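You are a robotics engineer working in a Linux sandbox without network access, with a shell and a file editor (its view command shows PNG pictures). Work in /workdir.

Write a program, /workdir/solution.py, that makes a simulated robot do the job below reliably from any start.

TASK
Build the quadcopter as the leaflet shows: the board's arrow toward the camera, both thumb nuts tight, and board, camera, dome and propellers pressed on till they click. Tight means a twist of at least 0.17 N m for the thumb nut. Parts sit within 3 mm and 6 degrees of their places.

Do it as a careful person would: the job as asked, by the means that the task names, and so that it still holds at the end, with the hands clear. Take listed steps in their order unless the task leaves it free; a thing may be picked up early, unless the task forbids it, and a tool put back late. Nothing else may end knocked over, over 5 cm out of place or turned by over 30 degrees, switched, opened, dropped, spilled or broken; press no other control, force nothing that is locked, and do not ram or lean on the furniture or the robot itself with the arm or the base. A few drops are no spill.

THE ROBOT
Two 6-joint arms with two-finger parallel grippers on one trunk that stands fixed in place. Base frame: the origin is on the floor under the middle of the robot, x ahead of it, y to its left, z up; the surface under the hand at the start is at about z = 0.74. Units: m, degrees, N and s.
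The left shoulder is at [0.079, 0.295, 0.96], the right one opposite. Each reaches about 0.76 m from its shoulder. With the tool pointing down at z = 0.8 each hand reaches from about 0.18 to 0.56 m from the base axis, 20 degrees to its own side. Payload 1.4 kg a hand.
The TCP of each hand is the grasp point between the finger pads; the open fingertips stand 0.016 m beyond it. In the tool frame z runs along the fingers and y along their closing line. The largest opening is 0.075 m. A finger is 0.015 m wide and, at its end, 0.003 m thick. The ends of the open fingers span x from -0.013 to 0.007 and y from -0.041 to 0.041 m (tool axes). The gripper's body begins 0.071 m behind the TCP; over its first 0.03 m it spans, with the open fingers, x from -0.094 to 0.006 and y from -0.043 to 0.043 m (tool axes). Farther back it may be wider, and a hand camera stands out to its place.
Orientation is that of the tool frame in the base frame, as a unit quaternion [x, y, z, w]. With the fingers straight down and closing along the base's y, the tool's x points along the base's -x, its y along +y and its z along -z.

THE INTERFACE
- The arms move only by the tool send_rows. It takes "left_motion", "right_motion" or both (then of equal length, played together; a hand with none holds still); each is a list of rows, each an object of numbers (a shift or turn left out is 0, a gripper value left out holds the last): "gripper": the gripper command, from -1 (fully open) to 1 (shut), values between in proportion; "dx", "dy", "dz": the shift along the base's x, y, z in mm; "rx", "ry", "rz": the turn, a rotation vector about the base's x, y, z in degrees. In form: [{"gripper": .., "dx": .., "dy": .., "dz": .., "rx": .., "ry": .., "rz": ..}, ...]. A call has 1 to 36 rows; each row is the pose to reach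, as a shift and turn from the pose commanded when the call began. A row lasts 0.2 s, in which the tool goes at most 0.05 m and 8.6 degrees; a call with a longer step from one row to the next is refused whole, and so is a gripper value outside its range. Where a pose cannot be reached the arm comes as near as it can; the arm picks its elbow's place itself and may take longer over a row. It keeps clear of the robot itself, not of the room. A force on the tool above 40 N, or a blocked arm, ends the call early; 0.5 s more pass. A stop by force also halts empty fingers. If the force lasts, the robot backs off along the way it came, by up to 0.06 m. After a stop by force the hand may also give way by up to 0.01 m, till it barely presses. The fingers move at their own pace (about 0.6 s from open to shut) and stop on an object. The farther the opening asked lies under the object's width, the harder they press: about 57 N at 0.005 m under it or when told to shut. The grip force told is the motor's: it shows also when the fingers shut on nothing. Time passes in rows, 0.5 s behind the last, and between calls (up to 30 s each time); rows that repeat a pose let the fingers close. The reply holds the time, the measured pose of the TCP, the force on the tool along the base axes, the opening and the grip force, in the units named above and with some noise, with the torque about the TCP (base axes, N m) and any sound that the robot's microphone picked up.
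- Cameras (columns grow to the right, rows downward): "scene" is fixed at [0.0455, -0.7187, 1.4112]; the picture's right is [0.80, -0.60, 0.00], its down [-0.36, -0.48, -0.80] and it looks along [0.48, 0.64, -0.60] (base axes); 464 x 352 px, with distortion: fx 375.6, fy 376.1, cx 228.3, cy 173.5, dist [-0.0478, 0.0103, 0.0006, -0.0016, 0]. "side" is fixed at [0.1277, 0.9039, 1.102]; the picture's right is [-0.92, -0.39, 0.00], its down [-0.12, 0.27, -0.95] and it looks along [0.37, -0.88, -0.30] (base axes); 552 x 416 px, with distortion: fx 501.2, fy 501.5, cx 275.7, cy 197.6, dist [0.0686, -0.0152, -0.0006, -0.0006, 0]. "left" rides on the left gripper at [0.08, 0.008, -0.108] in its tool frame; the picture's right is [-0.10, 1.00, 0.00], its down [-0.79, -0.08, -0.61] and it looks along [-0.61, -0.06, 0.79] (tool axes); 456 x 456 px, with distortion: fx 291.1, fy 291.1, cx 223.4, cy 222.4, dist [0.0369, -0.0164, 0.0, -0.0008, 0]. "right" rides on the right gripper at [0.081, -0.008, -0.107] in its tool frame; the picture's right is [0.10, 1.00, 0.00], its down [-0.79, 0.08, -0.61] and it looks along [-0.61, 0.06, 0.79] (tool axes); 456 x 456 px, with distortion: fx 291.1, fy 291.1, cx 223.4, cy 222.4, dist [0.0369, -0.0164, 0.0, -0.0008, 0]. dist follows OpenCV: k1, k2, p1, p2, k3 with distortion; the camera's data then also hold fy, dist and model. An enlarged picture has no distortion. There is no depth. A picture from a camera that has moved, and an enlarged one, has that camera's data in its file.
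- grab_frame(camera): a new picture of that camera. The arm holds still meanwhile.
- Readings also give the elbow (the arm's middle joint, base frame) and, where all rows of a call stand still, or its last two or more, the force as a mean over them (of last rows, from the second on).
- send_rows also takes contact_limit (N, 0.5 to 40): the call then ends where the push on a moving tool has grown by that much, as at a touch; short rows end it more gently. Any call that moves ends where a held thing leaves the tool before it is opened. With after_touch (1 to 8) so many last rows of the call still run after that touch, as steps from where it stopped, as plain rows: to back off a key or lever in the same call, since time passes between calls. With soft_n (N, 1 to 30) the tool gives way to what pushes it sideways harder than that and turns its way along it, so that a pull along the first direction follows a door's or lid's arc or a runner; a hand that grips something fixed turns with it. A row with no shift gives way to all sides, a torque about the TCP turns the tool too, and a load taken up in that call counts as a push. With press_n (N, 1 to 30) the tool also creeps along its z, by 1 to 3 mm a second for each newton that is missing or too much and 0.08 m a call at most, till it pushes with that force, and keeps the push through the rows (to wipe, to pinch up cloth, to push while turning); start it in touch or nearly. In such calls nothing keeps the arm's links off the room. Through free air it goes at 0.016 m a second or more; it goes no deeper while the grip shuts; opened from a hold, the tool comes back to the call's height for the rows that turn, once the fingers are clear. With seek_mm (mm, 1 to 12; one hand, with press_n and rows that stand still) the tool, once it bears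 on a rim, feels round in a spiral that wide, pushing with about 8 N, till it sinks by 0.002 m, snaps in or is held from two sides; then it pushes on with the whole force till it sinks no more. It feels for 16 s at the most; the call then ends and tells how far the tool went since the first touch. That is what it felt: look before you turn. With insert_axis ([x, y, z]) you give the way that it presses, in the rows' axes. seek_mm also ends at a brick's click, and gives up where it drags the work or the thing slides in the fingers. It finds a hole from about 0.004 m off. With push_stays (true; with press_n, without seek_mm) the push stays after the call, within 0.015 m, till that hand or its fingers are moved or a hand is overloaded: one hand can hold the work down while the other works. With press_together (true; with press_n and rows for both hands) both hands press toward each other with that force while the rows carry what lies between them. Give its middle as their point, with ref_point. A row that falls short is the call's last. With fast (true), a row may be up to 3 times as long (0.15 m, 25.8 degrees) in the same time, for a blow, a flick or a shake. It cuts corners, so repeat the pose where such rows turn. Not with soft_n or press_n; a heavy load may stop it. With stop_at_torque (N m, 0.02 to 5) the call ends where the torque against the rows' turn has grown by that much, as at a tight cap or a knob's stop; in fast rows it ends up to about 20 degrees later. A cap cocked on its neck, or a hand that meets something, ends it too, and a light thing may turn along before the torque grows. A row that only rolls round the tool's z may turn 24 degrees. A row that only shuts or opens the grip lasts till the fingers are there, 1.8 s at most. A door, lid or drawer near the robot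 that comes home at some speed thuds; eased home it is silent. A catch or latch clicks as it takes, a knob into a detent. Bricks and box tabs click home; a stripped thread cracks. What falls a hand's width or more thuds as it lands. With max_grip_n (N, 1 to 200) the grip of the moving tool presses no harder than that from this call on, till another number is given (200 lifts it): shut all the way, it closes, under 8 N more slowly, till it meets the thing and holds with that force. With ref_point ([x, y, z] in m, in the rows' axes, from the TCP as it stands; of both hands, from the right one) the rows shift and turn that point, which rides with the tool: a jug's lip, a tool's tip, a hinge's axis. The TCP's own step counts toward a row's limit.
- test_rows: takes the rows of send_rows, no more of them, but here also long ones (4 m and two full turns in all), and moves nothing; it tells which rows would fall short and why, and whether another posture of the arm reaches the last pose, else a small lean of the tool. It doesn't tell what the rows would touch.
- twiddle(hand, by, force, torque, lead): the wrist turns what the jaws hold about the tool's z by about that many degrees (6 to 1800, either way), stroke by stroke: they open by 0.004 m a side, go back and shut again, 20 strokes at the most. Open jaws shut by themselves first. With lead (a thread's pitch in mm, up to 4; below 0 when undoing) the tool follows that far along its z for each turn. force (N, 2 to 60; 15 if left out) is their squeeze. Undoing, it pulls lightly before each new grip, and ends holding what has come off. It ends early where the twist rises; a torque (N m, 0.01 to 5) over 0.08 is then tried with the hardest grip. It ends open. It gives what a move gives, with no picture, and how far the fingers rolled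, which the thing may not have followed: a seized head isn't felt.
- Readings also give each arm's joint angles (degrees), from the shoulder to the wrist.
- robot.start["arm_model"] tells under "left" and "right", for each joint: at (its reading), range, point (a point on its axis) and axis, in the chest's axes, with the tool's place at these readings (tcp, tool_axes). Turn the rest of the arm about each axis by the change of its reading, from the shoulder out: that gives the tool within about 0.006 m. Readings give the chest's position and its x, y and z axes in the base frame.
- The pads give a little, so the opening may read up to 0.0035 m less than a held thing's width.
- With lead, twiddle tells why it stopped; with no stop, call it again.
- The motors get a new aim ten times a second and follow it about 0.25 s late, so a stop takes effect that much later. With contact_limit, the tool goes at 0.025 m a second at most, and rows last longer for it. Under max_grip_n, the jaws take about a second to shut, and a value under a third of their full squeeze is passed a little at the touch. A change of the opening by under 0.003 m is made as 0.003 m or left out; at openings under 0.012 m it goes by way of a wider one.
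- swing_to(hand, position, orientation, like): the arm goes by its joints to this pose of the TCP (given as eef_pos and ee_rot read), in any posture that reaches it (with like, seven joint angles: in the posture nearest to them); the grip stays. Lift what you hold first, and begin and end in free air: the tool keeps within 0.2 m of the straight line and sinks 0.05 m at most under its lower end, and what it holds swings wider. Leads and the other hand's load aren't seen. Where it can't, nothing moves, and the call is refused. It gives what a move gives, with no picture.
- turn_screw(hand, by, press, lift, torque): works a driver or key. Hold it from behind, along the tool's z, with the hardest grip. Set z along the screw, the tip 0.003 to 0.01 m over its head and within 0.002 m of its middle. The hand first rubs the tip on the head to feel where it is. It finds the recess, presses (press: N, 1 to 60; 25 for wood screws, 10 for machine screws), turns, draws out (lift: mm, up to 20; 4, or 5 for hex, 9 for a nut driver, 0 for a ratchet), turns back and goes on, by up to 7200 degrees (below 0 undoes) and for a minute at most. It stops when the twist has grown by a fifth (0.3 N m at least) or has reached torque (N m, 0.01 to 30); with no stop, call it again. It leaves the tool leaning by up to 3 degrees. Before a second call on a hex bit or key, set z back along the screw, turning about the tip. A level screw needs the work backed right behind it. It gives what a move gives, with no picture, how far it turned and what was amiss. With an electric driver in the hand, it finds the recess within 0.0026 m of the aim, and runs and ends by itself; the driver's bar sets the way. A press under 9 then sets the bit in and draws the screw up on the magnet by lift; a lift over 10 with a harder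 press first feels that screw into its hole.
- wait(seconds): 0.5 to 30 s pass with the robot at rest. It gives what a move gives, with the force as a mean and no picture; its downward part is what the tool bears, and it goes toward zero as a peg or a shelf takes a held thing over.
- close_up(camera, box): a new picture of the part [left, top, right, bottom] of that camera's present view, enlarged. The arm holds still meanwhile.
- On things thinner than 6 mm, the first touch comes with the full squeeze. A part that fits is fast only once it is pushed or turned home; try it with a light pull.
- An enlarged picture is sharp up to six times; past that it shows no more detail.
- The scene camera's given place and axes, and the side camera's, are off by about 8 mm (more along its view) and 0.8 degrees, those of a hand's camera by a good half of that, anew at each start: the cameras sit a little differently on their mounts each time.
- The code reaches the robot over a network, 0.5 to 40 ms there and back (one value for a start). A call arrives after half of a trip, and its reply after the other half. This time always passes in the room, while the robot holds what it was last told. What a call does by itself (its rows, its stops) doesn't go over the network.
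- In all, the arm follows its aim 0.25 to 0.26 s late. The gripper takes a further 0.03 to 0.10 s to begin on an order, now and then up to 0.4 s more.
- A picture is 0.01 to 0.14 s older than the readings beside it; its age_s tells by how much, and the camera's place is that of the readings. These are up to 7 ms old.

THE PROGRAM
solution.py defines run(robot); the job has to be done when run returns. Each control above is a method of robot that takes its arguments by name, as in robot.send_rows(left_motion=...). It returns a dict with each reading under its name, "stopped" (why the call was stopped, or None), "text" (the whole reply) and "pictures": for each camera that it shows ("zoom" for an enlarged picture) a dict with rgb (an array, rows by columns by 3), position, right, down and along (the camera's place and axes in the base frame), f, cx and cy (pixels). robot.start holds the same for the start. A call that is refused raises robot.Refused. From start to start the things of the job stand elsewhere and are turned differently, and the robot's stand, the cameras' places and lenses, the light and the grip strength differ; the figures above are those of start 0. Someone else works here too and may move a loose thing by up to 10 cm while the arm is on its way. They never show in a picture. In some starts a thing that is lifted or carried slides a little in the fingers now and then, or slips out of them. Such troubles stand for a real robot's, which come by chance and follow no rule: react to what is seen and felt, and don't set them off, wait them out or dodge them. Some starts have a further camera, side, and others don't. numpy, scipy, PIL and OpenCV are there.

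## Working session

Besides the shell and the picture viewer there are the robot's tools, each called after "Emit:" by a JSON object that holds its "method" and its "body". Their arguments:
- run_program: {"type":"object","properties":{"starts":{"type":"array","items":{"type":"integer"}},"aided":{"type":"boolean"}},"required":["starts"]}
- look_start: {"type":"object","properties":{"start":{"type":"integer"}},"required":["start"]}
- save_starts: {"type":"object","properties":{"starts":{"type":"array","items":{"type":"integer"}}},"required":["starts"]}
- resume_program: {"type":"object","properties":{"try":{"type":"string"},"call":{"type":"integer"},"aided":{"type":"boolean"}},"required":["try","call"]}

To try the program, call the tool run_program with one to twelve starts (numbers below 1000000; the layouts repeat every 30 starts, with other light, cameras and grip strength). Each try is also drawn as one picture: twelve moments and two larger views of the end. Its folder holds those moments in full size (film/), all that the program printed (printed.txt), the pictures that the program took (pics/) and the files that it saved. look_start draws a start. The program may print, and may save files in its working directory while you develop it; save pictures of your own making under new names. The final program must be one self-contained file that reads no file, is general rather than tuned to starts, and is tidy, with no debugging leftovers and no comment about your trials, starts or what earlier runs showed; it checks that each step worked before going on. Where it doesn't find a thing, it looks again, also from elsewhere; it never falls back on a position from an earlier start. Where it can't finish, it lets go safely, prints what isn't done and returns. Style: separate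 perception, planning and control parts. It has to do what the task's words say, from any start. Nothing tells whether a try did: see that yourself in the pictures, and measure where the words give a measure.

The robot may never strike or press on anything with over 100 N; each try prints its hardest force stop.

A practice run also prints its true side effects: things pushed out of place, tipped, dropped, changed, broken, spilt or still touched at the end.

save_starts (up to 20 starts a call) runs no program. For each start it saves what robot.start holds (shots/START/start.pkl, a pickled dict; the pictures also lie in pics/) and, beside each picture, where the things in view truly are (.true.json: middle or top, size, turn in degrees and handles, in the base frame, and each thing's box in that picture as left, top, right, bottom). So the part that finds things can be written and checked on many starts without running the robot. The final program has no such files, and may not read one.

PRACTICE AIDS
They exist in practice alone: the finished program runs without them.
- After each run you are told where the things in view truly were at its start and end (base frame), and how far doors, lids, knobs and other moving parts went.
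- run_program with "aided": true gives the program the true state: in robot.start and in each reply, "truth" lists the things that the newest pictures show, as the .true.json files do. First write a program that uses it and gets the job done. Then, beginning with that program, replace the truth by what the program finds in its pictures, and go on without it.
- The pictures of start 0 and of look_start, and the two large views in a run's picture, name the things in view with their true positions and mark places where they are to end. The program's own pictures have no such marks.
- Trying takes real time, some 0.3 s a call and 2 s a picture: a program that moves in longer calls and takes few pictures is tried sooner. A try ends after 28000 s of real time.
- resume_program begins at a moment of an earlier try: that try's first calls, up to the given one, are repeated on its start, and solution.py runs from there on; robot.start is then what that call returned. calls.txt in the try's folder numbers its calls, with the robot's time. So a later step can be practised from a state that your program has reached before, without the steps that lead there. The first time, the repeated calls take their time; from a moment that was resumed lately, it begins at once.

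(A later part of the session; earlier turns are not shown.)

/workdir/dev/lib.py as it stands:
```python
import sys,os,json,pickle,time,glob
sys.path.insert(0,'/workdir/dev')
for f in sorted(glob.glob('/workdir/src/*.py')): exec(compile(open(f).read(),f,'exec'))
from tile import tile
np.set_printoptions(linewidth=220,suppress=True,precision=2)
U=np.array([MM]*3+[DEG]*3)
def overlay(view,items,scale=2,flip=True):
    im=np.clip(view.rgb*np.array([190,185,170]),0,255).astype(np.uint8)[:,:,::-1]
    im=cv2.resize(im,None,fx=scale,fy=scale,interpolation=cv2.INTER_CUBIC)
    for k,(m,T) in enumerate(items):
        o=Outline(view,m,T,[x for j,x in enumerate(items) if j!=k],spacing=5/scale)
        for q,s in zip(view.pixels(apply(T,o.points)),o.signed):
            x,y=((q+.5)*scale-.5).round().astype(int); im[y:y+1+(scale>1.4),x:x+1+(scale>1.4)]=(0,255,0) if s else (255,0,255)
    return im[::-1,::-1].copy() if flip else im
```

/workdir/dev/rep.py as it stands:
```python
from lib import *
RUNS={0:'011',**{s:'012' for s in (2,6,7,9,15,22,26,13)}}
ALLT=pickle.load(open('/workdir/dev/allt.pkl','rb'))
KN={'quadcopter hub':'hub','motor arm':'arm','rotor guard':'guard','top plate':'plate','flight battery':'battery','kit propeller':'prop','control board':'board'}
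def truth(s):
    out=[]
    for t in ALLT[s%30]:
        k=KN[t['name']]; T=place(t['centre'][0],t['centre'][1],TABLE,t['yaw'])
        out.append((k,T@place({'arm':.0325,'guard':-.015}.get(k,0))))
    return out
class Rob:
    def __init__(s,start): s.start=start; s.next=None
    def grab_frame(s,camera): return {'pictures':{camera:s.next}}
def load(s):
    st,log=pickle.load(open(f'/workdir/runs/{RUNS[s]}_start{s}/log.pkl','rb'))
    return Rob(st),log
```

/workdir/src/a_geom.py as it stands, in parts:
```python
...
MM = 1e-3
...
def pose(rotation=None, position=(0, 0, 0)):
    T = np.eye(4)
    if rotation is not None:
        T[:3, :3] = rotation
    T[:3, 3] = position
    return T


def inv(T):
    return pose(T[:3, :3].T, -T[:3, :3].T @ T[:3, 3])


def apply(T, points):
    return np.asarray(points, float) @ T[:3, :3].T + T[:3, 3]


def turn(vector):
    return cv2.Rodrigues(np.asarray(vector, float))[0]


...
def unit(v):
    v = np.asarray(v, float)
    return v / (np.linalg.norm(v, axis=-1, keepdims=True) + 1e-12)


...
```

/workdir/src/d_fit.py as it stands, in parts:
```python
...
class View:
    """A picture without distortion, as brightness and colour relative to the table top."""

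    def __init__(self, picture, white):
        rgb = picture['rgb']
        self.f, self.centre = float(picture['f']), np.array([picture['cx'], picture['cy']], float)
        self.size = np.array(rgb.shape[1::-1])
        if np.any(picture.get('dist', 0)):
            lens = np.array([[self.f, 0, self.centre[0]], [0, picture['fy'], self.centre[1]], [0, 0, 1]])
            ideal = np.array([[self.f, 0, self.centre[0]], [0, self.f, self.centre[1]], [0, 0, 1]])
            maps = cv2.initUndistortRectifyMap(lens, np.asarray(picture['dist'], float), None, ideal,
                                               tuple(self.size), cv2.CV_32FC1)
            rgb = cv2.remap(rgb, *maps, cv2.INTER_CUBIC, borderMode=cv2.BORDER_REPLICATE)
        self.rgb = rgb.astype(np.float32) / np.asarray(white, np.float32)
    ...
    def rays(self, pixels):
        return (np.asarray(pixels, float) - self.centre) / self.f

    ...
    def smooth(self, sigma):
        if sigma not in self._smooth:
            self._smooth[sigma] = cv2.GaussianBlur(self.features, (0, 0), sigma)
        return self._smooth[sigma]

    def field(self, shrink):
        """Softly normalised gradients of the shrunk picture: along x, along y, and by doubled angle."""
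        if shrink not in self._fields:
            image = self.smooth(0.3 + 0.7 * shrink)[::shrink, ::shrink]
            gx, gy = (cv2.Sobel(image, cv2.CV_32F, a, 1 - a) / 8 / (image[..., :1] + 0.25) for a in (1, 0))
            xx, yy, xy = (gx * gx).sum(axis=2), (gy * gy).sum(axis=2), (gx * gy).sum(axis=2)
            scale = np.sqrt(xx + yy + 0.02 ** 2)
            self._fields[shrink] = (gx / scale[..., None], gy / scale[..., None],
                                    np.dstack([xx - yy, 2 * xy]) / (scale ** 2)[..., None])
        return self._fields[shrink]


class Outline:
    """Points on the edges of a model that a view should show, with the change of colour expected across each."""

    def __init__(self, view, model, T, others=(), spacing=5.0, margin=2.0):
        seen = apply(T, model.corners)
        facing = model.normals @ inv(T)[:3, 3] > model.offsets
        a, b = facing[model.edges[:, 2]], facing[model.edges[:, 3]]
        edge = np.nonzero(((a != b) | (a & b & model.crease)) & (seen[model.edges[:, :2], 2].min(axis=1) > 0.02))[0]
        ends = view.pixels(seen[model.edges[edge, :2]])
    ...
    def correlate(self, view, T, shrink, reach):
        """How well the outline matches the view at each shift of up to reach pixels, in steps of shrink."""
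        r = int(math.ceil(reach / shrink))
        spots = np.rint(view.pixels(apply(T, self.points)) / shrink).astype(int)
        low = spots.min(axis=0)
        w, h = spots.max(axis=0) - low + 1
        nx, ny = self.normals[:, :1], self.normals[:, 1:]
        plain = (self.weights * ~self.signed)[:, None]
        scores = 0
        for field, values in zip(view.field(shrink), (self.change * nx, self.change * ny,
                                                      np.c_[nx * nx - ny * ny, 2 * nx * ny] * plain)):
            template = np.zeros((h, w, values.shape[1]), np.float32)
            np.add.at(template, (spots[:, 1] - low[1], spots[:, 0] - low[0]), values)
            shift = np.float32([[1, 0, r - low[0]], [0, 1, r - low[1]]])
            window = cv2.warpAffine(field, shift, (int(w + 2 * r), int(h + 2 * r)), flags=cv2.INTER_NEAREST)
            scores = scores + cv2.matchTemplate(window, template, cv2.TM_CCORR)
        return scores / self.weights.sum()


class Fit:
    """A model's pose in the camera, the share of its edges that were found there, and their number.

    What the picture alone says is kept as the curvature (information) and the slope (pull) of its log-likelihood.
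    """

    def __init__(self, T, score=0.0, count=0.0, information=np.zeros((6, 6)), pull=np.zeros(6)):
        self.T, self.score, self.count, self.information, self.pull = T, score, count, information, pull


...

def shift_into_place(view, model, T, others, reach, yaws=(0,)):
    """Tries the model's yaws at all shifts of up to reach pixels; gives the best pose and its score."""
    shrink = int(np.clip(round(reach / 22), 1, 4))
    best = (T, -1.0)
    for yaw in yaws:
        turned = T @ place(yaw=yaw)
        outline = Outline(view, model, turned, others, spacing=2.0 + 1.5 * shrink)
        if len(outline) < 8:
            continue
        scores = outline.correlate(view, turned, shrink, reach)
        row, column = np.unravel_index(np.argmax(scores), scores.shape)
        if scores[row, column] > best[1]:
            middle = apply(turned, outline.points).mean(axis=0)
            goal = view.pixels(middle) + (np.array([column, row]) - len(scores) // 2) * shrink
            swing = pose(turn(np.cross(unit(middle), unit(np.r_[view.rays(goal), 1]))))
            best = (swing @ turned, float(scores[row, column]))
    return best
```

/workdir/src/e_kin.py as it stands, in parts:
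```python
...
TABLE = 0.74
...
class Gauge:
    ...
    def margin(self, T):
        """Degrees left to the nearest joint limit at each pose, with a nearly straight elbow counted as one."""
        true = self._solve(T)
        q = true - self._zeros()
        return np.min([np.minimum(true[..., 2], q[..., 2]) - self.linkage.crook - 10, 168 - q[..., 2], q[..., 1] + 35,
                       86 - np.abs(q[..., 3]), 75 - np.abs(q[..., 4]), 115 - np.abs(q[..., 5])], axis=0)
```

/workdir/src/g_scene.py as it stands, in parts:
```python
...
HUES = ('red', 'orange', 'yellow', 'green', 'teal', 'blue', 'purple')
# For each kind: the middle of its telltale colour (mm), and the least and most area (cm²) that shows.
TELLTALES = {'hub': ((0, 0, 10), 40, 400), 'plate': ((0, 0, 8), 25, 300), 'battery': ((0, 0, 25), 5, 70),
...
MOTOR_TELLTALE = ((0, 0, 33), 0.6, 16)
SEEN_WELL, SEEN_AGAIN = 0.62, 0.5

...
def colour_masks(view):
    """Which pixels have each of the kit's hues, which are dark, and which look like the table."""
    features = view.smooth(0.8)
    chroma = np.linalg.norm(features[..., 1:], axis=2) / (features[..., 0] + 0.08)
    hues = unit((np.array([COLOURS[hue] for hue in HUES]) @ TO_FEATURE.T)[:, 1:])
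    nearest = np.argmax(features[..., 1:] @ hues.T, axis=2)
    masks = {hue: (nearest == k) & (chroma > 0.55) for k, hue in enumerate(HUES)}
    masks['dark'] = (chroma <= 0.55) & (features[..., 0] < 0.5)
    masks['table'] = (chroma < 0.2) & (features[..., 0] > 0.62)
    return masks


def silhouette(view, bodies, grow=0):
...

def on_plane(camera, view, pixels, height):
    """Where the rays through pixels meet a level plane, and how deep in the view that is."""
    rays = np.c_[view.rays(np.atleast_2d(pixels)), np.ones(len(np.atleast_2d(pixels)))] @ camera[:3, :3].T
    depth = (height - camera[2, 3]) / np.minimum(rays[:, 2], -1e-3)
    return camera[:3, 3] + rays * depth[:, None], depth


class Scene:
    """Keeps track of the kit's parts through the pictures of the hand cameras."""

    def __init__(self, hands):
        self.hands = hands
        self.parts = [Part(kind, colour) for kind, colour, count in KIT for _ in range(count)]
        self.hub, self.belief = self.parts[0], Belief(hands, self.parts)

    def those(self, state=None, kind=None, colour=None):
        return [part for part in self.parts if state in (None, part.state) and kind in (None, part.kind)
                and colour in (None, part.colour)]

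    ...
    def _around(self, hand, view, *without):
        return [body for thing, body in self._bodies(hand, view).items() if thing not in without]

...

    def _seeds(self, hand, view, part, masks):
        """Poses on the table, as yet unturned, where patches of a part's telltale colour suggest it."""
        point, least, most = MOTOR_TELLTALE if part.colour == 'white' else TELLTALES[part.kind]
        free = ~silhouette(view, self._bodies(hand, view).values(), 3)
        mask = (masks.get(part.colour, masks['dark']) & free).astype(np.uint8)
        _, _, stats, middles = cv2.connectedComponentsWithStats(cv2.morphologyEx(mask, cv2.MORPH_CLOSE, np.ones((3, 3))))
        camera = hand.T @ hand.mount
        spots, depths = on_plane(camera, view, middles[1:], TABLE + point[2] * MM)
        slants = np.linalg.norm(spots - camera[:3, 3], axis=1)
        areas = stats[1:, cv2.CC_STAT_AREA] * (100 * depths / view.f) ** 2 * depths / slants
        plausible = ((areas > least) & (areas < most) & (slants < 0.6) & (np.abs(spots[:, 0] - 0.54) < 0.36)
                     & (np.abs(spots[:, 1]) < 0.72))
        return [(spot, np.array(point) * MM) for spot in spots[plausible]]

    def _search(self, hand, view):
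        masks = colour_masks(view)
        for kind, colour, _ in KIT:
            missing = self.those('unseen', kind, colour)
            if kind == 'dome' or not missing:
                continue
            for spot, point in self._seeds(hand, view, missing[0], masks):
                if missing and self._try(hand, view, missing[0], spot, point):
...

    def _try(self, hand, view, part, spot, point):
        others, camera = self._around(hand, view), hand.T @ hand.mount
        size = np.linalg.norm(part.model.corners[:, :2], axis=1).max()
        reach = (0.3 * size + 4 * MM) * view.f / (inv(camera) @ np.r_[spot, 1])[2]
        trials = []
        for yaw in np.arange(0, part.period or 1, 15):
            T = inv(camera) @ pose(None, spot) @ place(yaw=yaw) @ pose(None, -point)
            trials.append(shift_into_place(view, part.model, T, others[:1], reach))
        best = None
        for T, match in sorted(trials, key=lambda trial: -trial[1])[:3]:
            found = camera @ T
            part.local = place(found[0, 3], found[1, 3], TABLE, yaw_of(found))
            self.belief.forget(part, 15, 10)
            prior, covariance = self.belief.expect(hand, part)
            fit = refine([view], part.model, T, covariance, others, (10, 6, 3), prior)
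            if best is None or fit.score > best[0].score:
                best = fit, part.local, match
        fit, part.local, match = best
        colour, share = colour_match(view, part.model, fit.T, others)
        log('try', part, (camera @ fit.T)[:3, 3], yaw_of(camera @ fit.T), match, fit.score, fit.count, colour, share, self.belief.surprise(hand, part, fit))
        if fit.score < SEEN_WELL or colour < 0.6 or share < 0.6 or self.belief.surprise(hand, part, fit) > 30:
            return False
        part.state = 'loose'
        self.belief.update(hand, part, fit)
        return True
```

View /workdir/v/a.png

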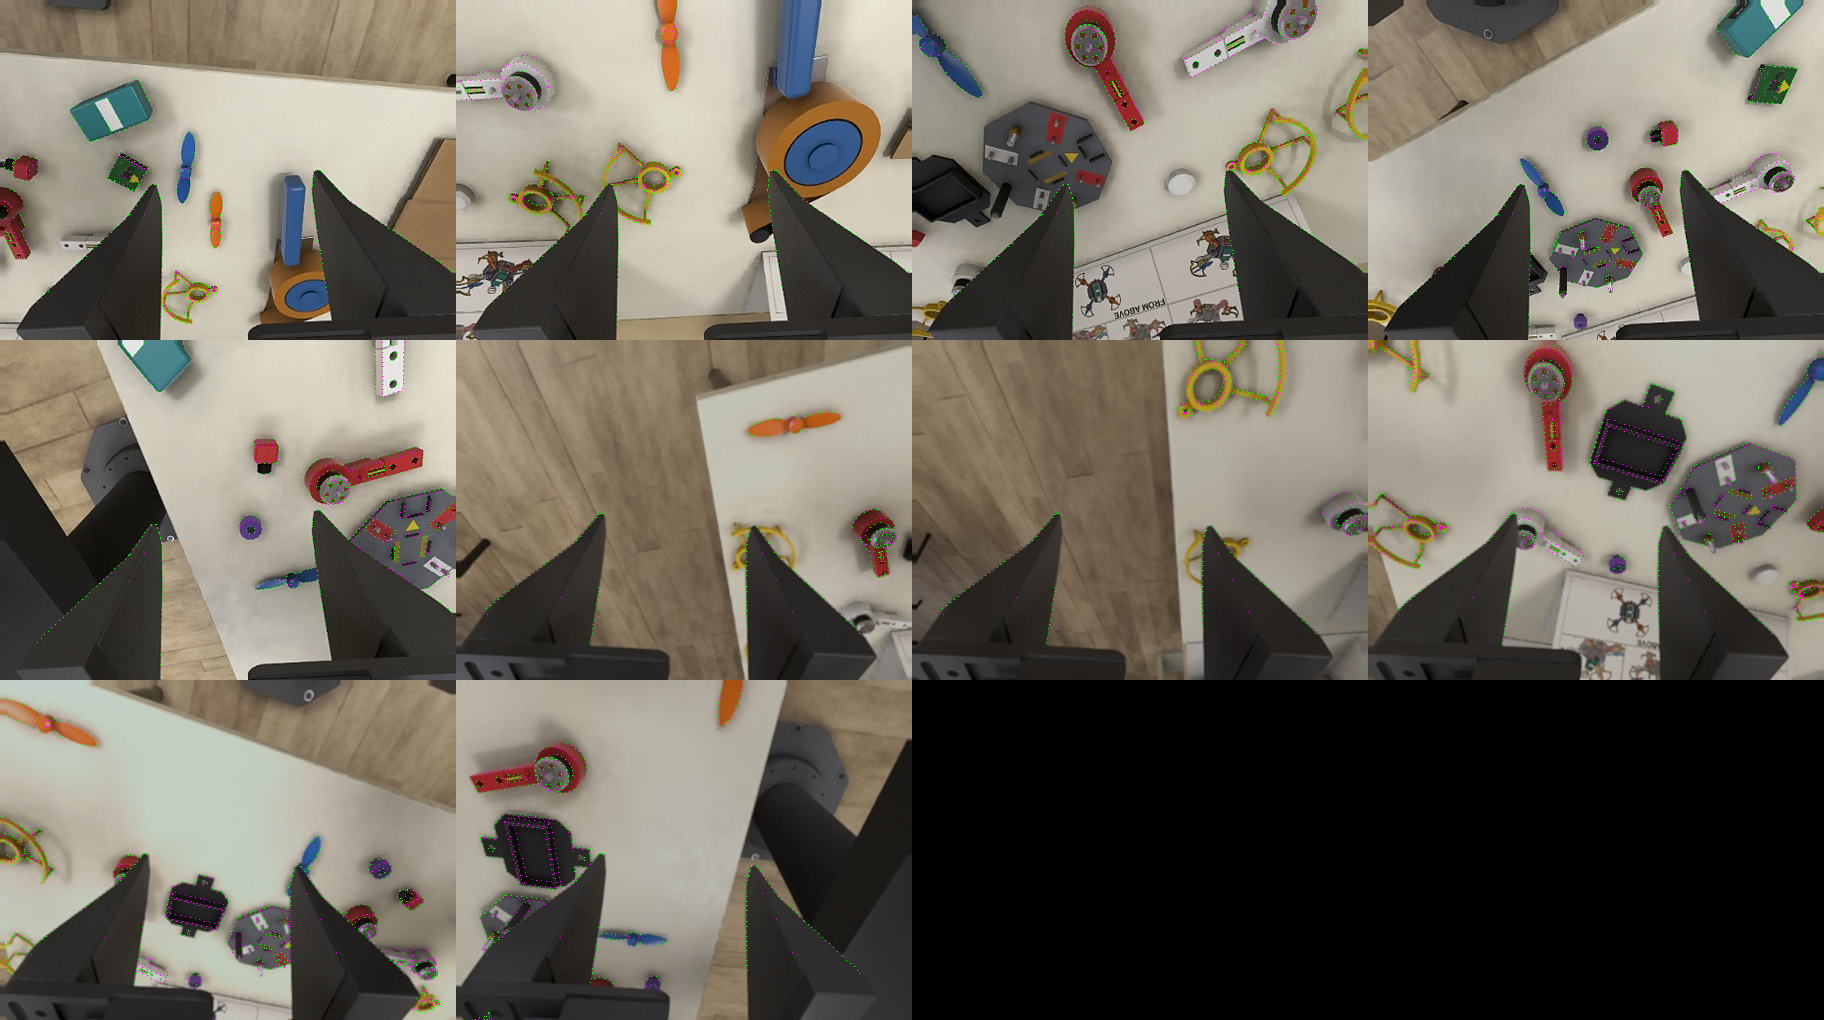

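```bash
cd /workdir && python3 - <<'E'
s=open('src/d_fit.py').read()
a=s.index("    def field(self, shrink):"); b=s.index("class Outline:")
s=s[:a]+'''    def field(self, shrink):
        """Softly normalised gradients of the shrunk picture (along x, along y, by doubled angle), with a margin."""
        if shrink not in self._fields:
            image = self.smooth(0.3 + 0.7 * shrink)[::shrink, ::shrink]
            gx, gy = (cv2.Sobel(image, cv2.CV_32F, a, 1 - a) / 8 / (image[..., :1] + 0.25) for a in (1, 0))
            xx, yy, xy = (gx * gx).sum(axis=2), (gy * gy).sum(axis=2), (gx * gy).sum(axis=2)
            scale = np.sqrt(xx + yy + 0.02 ** 2)[..., None]
            field = np.dstack([gx / scale, gy / scale, np.dstack([xx - yy, 2 * xy]) / scale ** 2])
            self._fields[shrink] = np.pad(field, ((self.MARGIN,) * 2, (self.MARGIN,) * 2, (0, 0)))
        return self._fields[shrink]


'''+s[b:]
s=s.replace('''relative to the table top."""

    def __init__(self, picture, white):''','''relative to the table top."""

    MARGIN = 25

    def __init__(self, picture, white):''')
a=s.index("        r = int(math.ceil(reach / shrink))"); b=s.index("class Fit:")
s=s[:a]+'''        r, field = min(math.ceil(reach / shrink), view.MARGIN - 1), view.field(shrink)
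        spots = np.rint(view.pixels(apply(T, self.points)) / shrink).astype(int) + view.MARGIN - r
        nx, ny = self.normals[:, :1], self.normals[:, 1:]
        plain = (self.weights * ~self.signed)[:, None]
        wanted = np.c_[self.change * nx, self.change * ny, (nx * nx - ny * ny) * plain, 2 * nx * ny * plain]
        scores = sum(field[row:row + 2 * r + 1, column:column + 2 * r + 1] @ values
                     for (column, row), values in zip(spots, wanted.astype(np.float32)))
        return scores / self.weights.sum()


'''+s[b:]
a=s.index("def shift_into_place")
s=s[:a]+'''def shift_into_place(view, model, T, others, reach):
    """Tries the model at all shifts of up to reach pixels; gives the best pose and how well it matches."""
    shrink = int(np.clip(round(reach / 20), 1, 4))
    outline = Outline(view, model, T, others, spacing=2.0 + 1.5 * shrink)
    if len(outline) < 8:
        return T, 0.0
    scores = outline.correlate(view, T, shrink, reach)
    row, column = np.unravel_index(np.argmax(scores), scores.shape)
    middle = apply(T, outline.points).mean(axis=0)
    goal = view.pixels(middle) + (np.array([column, row]) - len(scores) // 2) * shrink
    return pose(turn(np.cross(unit(middle), unit(np.r_[view.rays(goal), 1])))) @ T, float(scores[row, column])
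'''
open('src/d_fit.py','w').write(s)

s=open('src/g_scene.py').read()
a=s.index("# For each kind: the middle"); b=s.index("SEEN_WELL")
s=s[:a]+'''# What gives a part away: the pixels' class, their middle on the part and their radius (mm), and their least area (cm²).
TELLTALES = {'grey hub': ('dark', (0, 0, 10), 65, 45), 'black plate': ('dark', (0, 0, 8), 45, 25),
             'teal battery': ('teal', (0, 0, 25), 40, 7), 'red arm': ('red', (-20, 0, 18), 55, 6),
             'white arm': ('dark', (0, 0, 33), 16, 0.4), 'yellow guard': ('yellow', (16, 0, 10), 55, 3),
             'blue prop': ('blue', (0, 0, 7), 50, 2.5), 'orange prop': ('orange', (0, 0, 7), 50, 2.5),
             'green board': ('green', (0, 0, 10), 22, 2.5), 'red camera': ('red', (0, 0, 18), 15, 1.3),
             'purple nut': ('purple', (0, 0, 18), 14, 1), 'white dome': ('faint', (0, 0, 8), 26, 0.8)}
# The map of the table: its cells' size and their middles, with rows along x and columns along y.
CELL = 4 * MM
GRID = np.stack(np.meshgrid(np.arange(0.14, 0.94, CELL), np.arange(-0.76, 0.76, CELL), [TABLE], indexing='ij'),
                axis=-1)[:, :, 0].astype(np.float32)
'''+s[b:]
s=s.replace('''    masks['table'] = (chroma < 0.2) & (features[..., 0] > 0.62)
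''','''    masks['table'] = (chroma < 0.2) & (features[..., 0] > 0.6)
    steepness = np.hypot(*(cv2.Sobel(view.smooth(1.2)[..., 0], cv2.CV_32F, a, 1 - a) / 8 for a in (0, 1)))
    masks['faint'] = (steepness > 0.014) & (cv2.erode(masks['table'].astype(np.uint8), np.ones((3, 3))) > 0)
''')
s=s.replace('''which are dark, and which look like the table."""''','''which are dark, which look like the table, and its faint edges."""''')
a=s.index("def on_plane"); b=s.index("class Scene")
s=s[:a]+'''def from_above(view, camera, masks, height):
    """Masks of a view laid on the map, as if all that they show were at one height over the table."""
    seen = apply(inv(camera), GRID + (0, 0, height))
    pixels = np.where((np.linalg.norm(seen, axis=2) < 0.62)[..., None], view.pixels(seen), -9).astype(np.float32)
    return cv2.remap(np.dstack(masks).astype(np.float32), pixels, None, cv2.INTER_LINEAR)


'''+s[b:]
a=s.index("    def _seeds("); b=s.index("    def _try(")
s=s[:a]+'''    def _seeds(self, hand, view, part, masks):
        """Places on the table where pixels that no known thing explains suggest a part, the likeliest first."""
        name, point, radius, least = TELLTALES[str(part)]
        unexplained = ~silhouette(view, self._around(hand, view), 5 if name == 'faint' else 3)
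        layers = from_above(view, hand.T @ hand.mount, [masks[name] & unexplained, masks['table'] & unexplained,
                                                        unexplained], point[2] * MM)
        sigma = 0.6 * radius * MM / CELL
        area = cv2.GaussianBlur(layers[..., 0], (0, 0), sigma) * 2 * math.pi * (100 * sigma * CELL) ** 2
        round_about = cv2.blur(layers, (int(2 * (radius + 25) * MM / CELL),) * 2)
        peaks = ((area == cv2.dilate(area, np.ones((int(sigma) * 2 + 1,) * 2))) & (area > least)
                 & (round_about[..., 1] > 0.25 * round_about[..., 2]))
        return GRID[peaks][np.argsort(-area[peaks])] + (0, 0, point[2] * MM)

    def _search(self, hand, view):
        masks = colour_masks(view)
        for kind, colour, _ in KIT:
            for part in self.those('unseen', kind, colour):
                if not any(self._try(hand, view, part, spot) for spot in self._seeds(hand, view, part, masks)):
                    break

'''+s[b:]
s=s.replace('''    def _try(self, hand, view, part, spot, point):
        others, camera = self._around(hand, view), hand.T @ hand.mount
        size = np.linalg.norm(part.model.corners[:, :2], axis=1).max()
        reach = (0.3 * size + 4 * MM) * view.f / (inv(camera) @ np.r_[spot, 1])[2]
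''','''    def _try(self, hand, view, part, spot):
        others, camera = self._around(hand, view), hand.T @ hand.mount
        _, point, radius, _ = TELLTALES[str(part)]
        point, reach = np.array(point) * MM, (0.35 * radius + 9) * MM * view.f / apply(inv(camera), spot)[2]
''')
s=s.replace('''        best = None
        for T, match in sorted(trials, key=lambda trial: -trial[1])[:3]:
''','''        best, trials = None, sorted(trials, key=lambda trial: -trial[1])
        if trials[0][1] < 0.3:
            return False
        for T, match in trials[:3]:
''')
open('src/g_scene.py','w').write(s)
E
cd dev; export OMP_NUM_THREADS=1 OPENBLAS_NUM_THREADS=1; python3 t6.py; cat > t7.py <<'E'
import pickle,numpy as np
T=pickle.load(open('tries.pkl','rb'))
for t in T:
    s,n,p,yaw,match,score,count,colour,share,sur=t
    ok=score>=.62 and colour>=.6 and share>=.6 and sur<=30
    if (ok and (score<.72 or match<.42 or sur>12)) or (not ok and score>.5 and share>.5) or (n=='white dome' and ok): print('OK' if ok else '--',s,n,p[:2].round(2),*np.round([match,score,count,colour,share,sur],2))
print(len(T))
E
python3 t7.py
```

```text
0 14s missing [] bad [('white arm', array([ 0.63, -0.19]), array([  5.55,   3.02, -79.65]))] err [4.68 4.53 0.09] [ 1.01  1.74 19.35]
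2 12s missing [] bad [('white arm', array([0.93, 0.1 ]), array([430.99,  17.3 ,  31.02]))] err [0.25 7.18 0.85] [104.54   3.19   7.3 ]
6 16s missing [] bad [] err [-12.01  -7.83  -0.14] [1.59 1.01 0.72]
7 17s missing ['white arm'] bad [] err [-10.99   6.55   0.25] [1.28 1.89 0.77]
9 14s missing [] bad [] err [-14.84 -10.31  -1.01] [5.22 2.84 0.74]
15 17s missing [] bad [] err [-10.71   4.5    0.3 ] [1.36 1.59 0.62]
22 19s missing [] bad [('white arm', array([ 0.47, -0.35]), array([-18.31,   4.44, -60.55]))] err [-17.24   5.12  -0.35] [ 1.37  1.82 14.58]
26 17s missing [] bad [('white arm', array([0.92, 0.03]), array([ 444.74, -198.75,  104.51]))] err [-14.24   1.62   0.05] [111.2   48.52  25.32]
13 12s missing [] bad [('white arm', array([ 0.44, -0.28]), array([  -1.55,   -9.8 , -171.38]))] err [-1.36 -9.45 -0.11] [ 0.51  1.61 41.47]
OK 0 red arm [0.46 0.15] 0.41 0.88 57.2 0.88 0.64 1.88
OK 0 orange prop [0.44 0.43] 0.3 0.95 33.4 0.99 1.0 5.11
-- 0 white dome [0.58 0.39] 0.44 0.68 11.6 0.55 0.77 1.43
-- 0 white dome [0.62 0.38] 0.51 0.5 9.0 0.74 0.89 0.38
-- 0 white arm [0.74 0.19] 0.31 0.55 47.8 0.57 0.68 0.66
-- 0 orange prop [0.76 0.16] 0.37 0.58 27.6 0.27 1.0 0.92
-- 0 white dome [0.62 0.17] 0.44 0.87 8.4 0.88 0.55 0.38
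OK 0 white dome [0.8  0.12] 0.31 0.69 12.4 0.65 1.0 0.69
-- 0 white arm [0.86 0.  ] 0.41 0.61 30.8 0.76 0.86 0.67
OK 0 white arm [ 0.6  -0.18] 0.51 0.64 42.6 0.91 0.75 0.55
OK 0 yellow guard [ 0.45 -0.36] 0.4 0.76 125.0 0.97 0.64 2.24
-- 0 yellow guard [ 0.66 -0.33] 0.44 0.72 116.2 0.98 0.52 0.46
OK 0 yellow guard [ 0.68 -0.33] 0.4 0.75 211.6 0.96 0.91 1.46
-- 2 white dome [0.6  0.39] 0.53 0.55 17.8 0.74 0.96 0.1
-- 2 white dome [0.59 0.2 ] 0.35 0.52 15.8 0.14 0.77 1.76
-- 2 white dome [0.58 0.36] 0.56 0.58 20.6 0.12 0.99 0.13
-- 2 white dome [0.56 0.38] 0.41 0.57 19.0 0.8 0.76 0.22
OK 2 white arm [0.93 0.1 ] 0.41 0.62 12.0 0.75 0.71 1.33
-- 2 white dome [0.73 0.05] 0.32 0.54 9.6 1.0 1.0 0.37
OK 2 white dome [0.87 0.05] 0.32 0.64 8.0 0.99 1.0 0.33
OK 2 red arm [ 0.4  -0.21] 0.44 0.71 91.0 0.81 0.79 3.19
OK 6 white dome [0.48 0.18] 0.58 0.78 15.6 0.9 1.0 0.06
-- 6 orange prop [0.67 0.39] 0.34 0.55 27.6 0.73 0.91 1.0
-- 6 white arm [ 0.61 -0.11] 0.4 0.51 35.2 0.69 0.62 0.22
OK 6 white arm [ 0.48 -0.4 ] 0.58 0.72 60.0 0.94 0.64 0.17
-- 7 red arm [0.4  0.19] 0.47 0.79 59.4 0.83 0.54 1.98
-- 7 white arm [0.48 0.27] 0.55 0.6 52.4 0.76 0.59 0.24
-- 7 white dome [0.39 0.19] 0.45 0.52 18.4 0.01 1.0 1.09
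OK 7 white dome [0.74 0.17] 0.56 0.68 11.6 1.0 1.0 0.42
OK 7 yellow guard [ 0.58 -0.23] 0.39 0.74 132.4 0.98 0.64 2.73
-- 7 orange prop [ 0.76 -0.02] 0.47 0.56 21.6 0.25 1.0 0.59
-- 7 red camera [ 0.37 -0.27] 0.58 0.54 30.6 0.85 0.98 0.37
OK 7 yellow guard [ 0.53 -0.42] 0.4 0.76 184.4 0.97 1.0 1.29
-- 7 white arm [ 0.87 -0.14] 0.52 0.6 38.4 0.75 0.65 1.25
-- 7 white arm [ 0.86 -0.14] 0.49 0.59 39.6 0.72 0.61 0.98
-- 9 white arm [0.55 0.24] 0.37 0.53 47.2 0.46 0.55 0.17
-- 9 yellow guard [0.58 0.23] 0.36 0.71 83.8 0.96 0.51 0.74
-- 9 yellow guard [0.58 0.23] 0.3 0.72 81.6 0.97 0.52 1.66
OK 9 blue prop [0.29 0.26] 0.39 0.9 59.2 0.96 1.0 2.53
-- 9 orange prop [0.7 0.5] 0.4 0.53 19.4 0.72 1.0 1.52
-- 9 white dome [0.57 0.22] 0.6 0.75 9.6 0.08 0.97 2.14
-- 9 white dome [0.58 0.38] 0.5 0.53 9.0 0.75 0.97 0.64
-- 9 orange prop [0.79 0.19] 0.35 0.55 24.2 0.23 1.0 2.57
-- 9 white dome [0.85 0.17] 0.35 0.61 9.6 0.78 0.97 0.29
-- 9 white dome [0.59 0.4 ] 0.47 0.58 16.8 0.77 0.97 0.18
-- 9 white dome [0.56 0.37] 0.37 0.63 23.4 0.15 1.0 0.39
-- 9 white dome [0.75 0.23] 0.32 0.67 12.0 0.43 1.0 0.83
-- 9 white arm [ 0.6  -0.07] 0.29 0.57 29.8 0.66 0.57 0.81
-- 9 white arm [0.82 0.03] 0.41 0.53 42.8 0.76 1.0 1.21
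-- 9 white arm [ 0.61 -0.15] 0.37 0.53 52.0 0.55 0.88 0.25
-- 9 white dome [0.84 0.01] 0.35 0.58 7.2 0.99 1.0 1.07
-- 9 white dome [0.69 0.02] 0.34 0.51 11.6 0.99 1.0 0.12
OK 9 white dome [0.61 0.04] 0.68 0.74 13.2 0.92 1.0 0.06
OK 9 white arm [ 0.45 -0.3 ] 0.57 0.7 80.4 0.79 1.0 0.38
-- 9 red camera [ 0.33 -0.21] 0.53 0.51 38.2 0.79 0.98 2.43
OK 9 orange prop [ 0.36 -0.37] 0.31 0.92 40.8 0.99 1.0 3.43
-- 15 white arm [0.51 0.19] 0.36 0.57 69.6 0.5 0.94 0.3
-- 15 white dome [0.53 0.6 ] 0.38 0.55 8.4 0.06 0.85 1.01
-- 15 white dome [0.56 0.28] 0.34 0.53 21.2 0.0 0.79 1.16
-- 15 white arm [ 0.87 -0.06] 0.3 0.52 45.8 0.72 0.91 1.5
-- 15 orange prop [0.76 0.06] 0.47 0.62 21.6 0.3 1.0 1.16
-- 15 orange prop [0.75 0.06] 0.4 0.6 22.6 0.2 1.0 3.46
-- 15 purple nut [ 0.4  -0.02] 0.86 0.89 35.4 0.48 1.0 0.04
-- 15 white dome [0.84 0.05] 0.31 0.52 8.8 0.89 1.0 0.91
OK 15 white dome [0.62 0.07] 0.64 0.78 12.8 0.87 1.0 0.36
-- 15 purple nut [ 0.4  -0.02] 0.82 0.84 20.0 0.23 1.0 0.08
OK 15 white arm [ 0.45 -0.36] 0.35 0.72 57.6 0.86 0.64 1.91
OK 15 yellow guard [ 0.79 -0.36] 0.41 0.71 120.0 0.95 0.85 4.86
-- 22 white arm [0.47 0.18] 0.37 0.56 63.8 0.35 0.72 0.22
-- 22 white dome [0.67 0.16] 0.34 0.54 8.8 0.99 0.95 2.47
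-- 22 white dome [0.39 0.21] 0.37 0.51 10.4 0.25 0.52 0.73
-- 22 orange prop [0.82 0.6 ] 0.53 0.53 27.4 0.92 0.95 0.39
-- 22 white dome [0.54 0.33] 0.51 0.5 19.6 0.72 0.93 0.53
OK 22 white arm [0.62 0.04] 0.53 0.68 65.2 0.72 0.74 0.76
-- 22 white arm [0.89 0.06] 0.31 0.51 19.8 0.77 0.74 0.95
-- 22 white arm [ 0.85 -0.07] 0.36 0.53 47.2 0.81 1.0 3.61
-- 22 white arm [ 0.61 -0.21] 0.4 0.58 69.6 0.63 0.89 1.05
-- 22 orange prop [0.79 0.14] 0.48 0.73 21.2 0.31 1.0 0.14
-- 22 orange prop [0.75 0.12] 0.35 0.52 31.4 0.16 1.0 2.0
-- 22 purple nut [0.36 0.06] 0.83 0.89 25.0 0.95 0.59 0.03
OK 22 white dome [0.51 0.06] 0.74 0.79 17.6 0.96 1.0 0.15
OK 22 white arm [ 0.47 -0.35] 0.59 0.68 48.2 0.95 0.65 0.7
OK 22 yellow guard [ 0.62 -0.39] 0.36 0.72 133.4 0.96 0.84 2.63
-- 26 white arm [0.53 0.16] 0.42 0.51 45.4 0.29 0.57 0.36
-- 26 yellow guard [0.56 0.14] 0.39 0.75 78.8 0.84 0.57 0.58
-- 26 white dome [0.55 0.14] 0.35 0.81 10.0 0.0 0.97 0.47
-- 26 white dome [0.75 0.76] 0.33 0.62 8.8 0.99 0.86 0.82
-- 26 white dome [0.77 0.13] 0.34 0.67 11.2 0.55 1.0 0.29
-- 26 white dome [0.58 0.28] 0.35 0.57 19.6 0.0 0.89 0.34
OK 26 white arm [0.92 0.03] 0.31 0.62 13.0 0.78 0.65 2.22
-- 26 orange prop [0.81 0.13] 0.43 0.66 22.2 0.24 1.0 1.62
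-- 26 white dome [0.84 0.13] 0.35 0.75 8.4 0.59 1.0 0.58
-- 26 white dome [ 0.86 -0.04] 0.33 0.61 8.4 0.95 1.0 1.24
OK 26 white dome [ 0.63 -0.14] 0.54 0.76 10.8 0.81 0.97 0.06
-- 26 red camera [ 0.45 -0.31] 0.52 0.55 30.4 0.72 0.96 0.92
OK 26 blue prop [ 0.32 -0.44] 0.32 0.9 47.8 0.98 1.0 4.57
OK 26 yellow guard [ 0.8 -0.3] 0.39 0.77 86.2 0.95 0.61 2.02
-- 13 white arm [0.57 0.18] 0.36 0.57 64.4 0.43 0.92 0.18
-- 13 orange prop [0.62 0.52] 0.41 0.51 25.6 0.69 1.0 0.67
-- 13 white dome [0.57 0.21] 0.3 0.52 10.2 0.66 0.67 0.28
-- 13 white dome [0.71 0.38] 0.53 0.51 12.0 0.56 1.0 0.46
-- 13 white dome [0.8  0.12] 0.39 0.81 6.8 0.58 0.64 0.04
-- 13 white arm [ 0.61 -0.12] 0.38 0.53 62.4 0.49 0.87 0.19
-- 13 white arm [0.67 0.32] 0.37 0.51 94.2 0.53 0.93 0.58
-- 13 orange prop [0.82 0.12] 0.35 0.57 21.8 0.21 1.0 5.8
-- 13 orange prop [0.86 0.12] 0.35 0.68 19.0 0.28 1.0 2.37
OK 13 white dome [0.65 0.03] 0.64 0.76 12.0 0.96 1.0 0.03
OK 13 white arm [ 0.44 -0.28] 0.53 0.63 51.6 0.92 0.73 0.48
488
```

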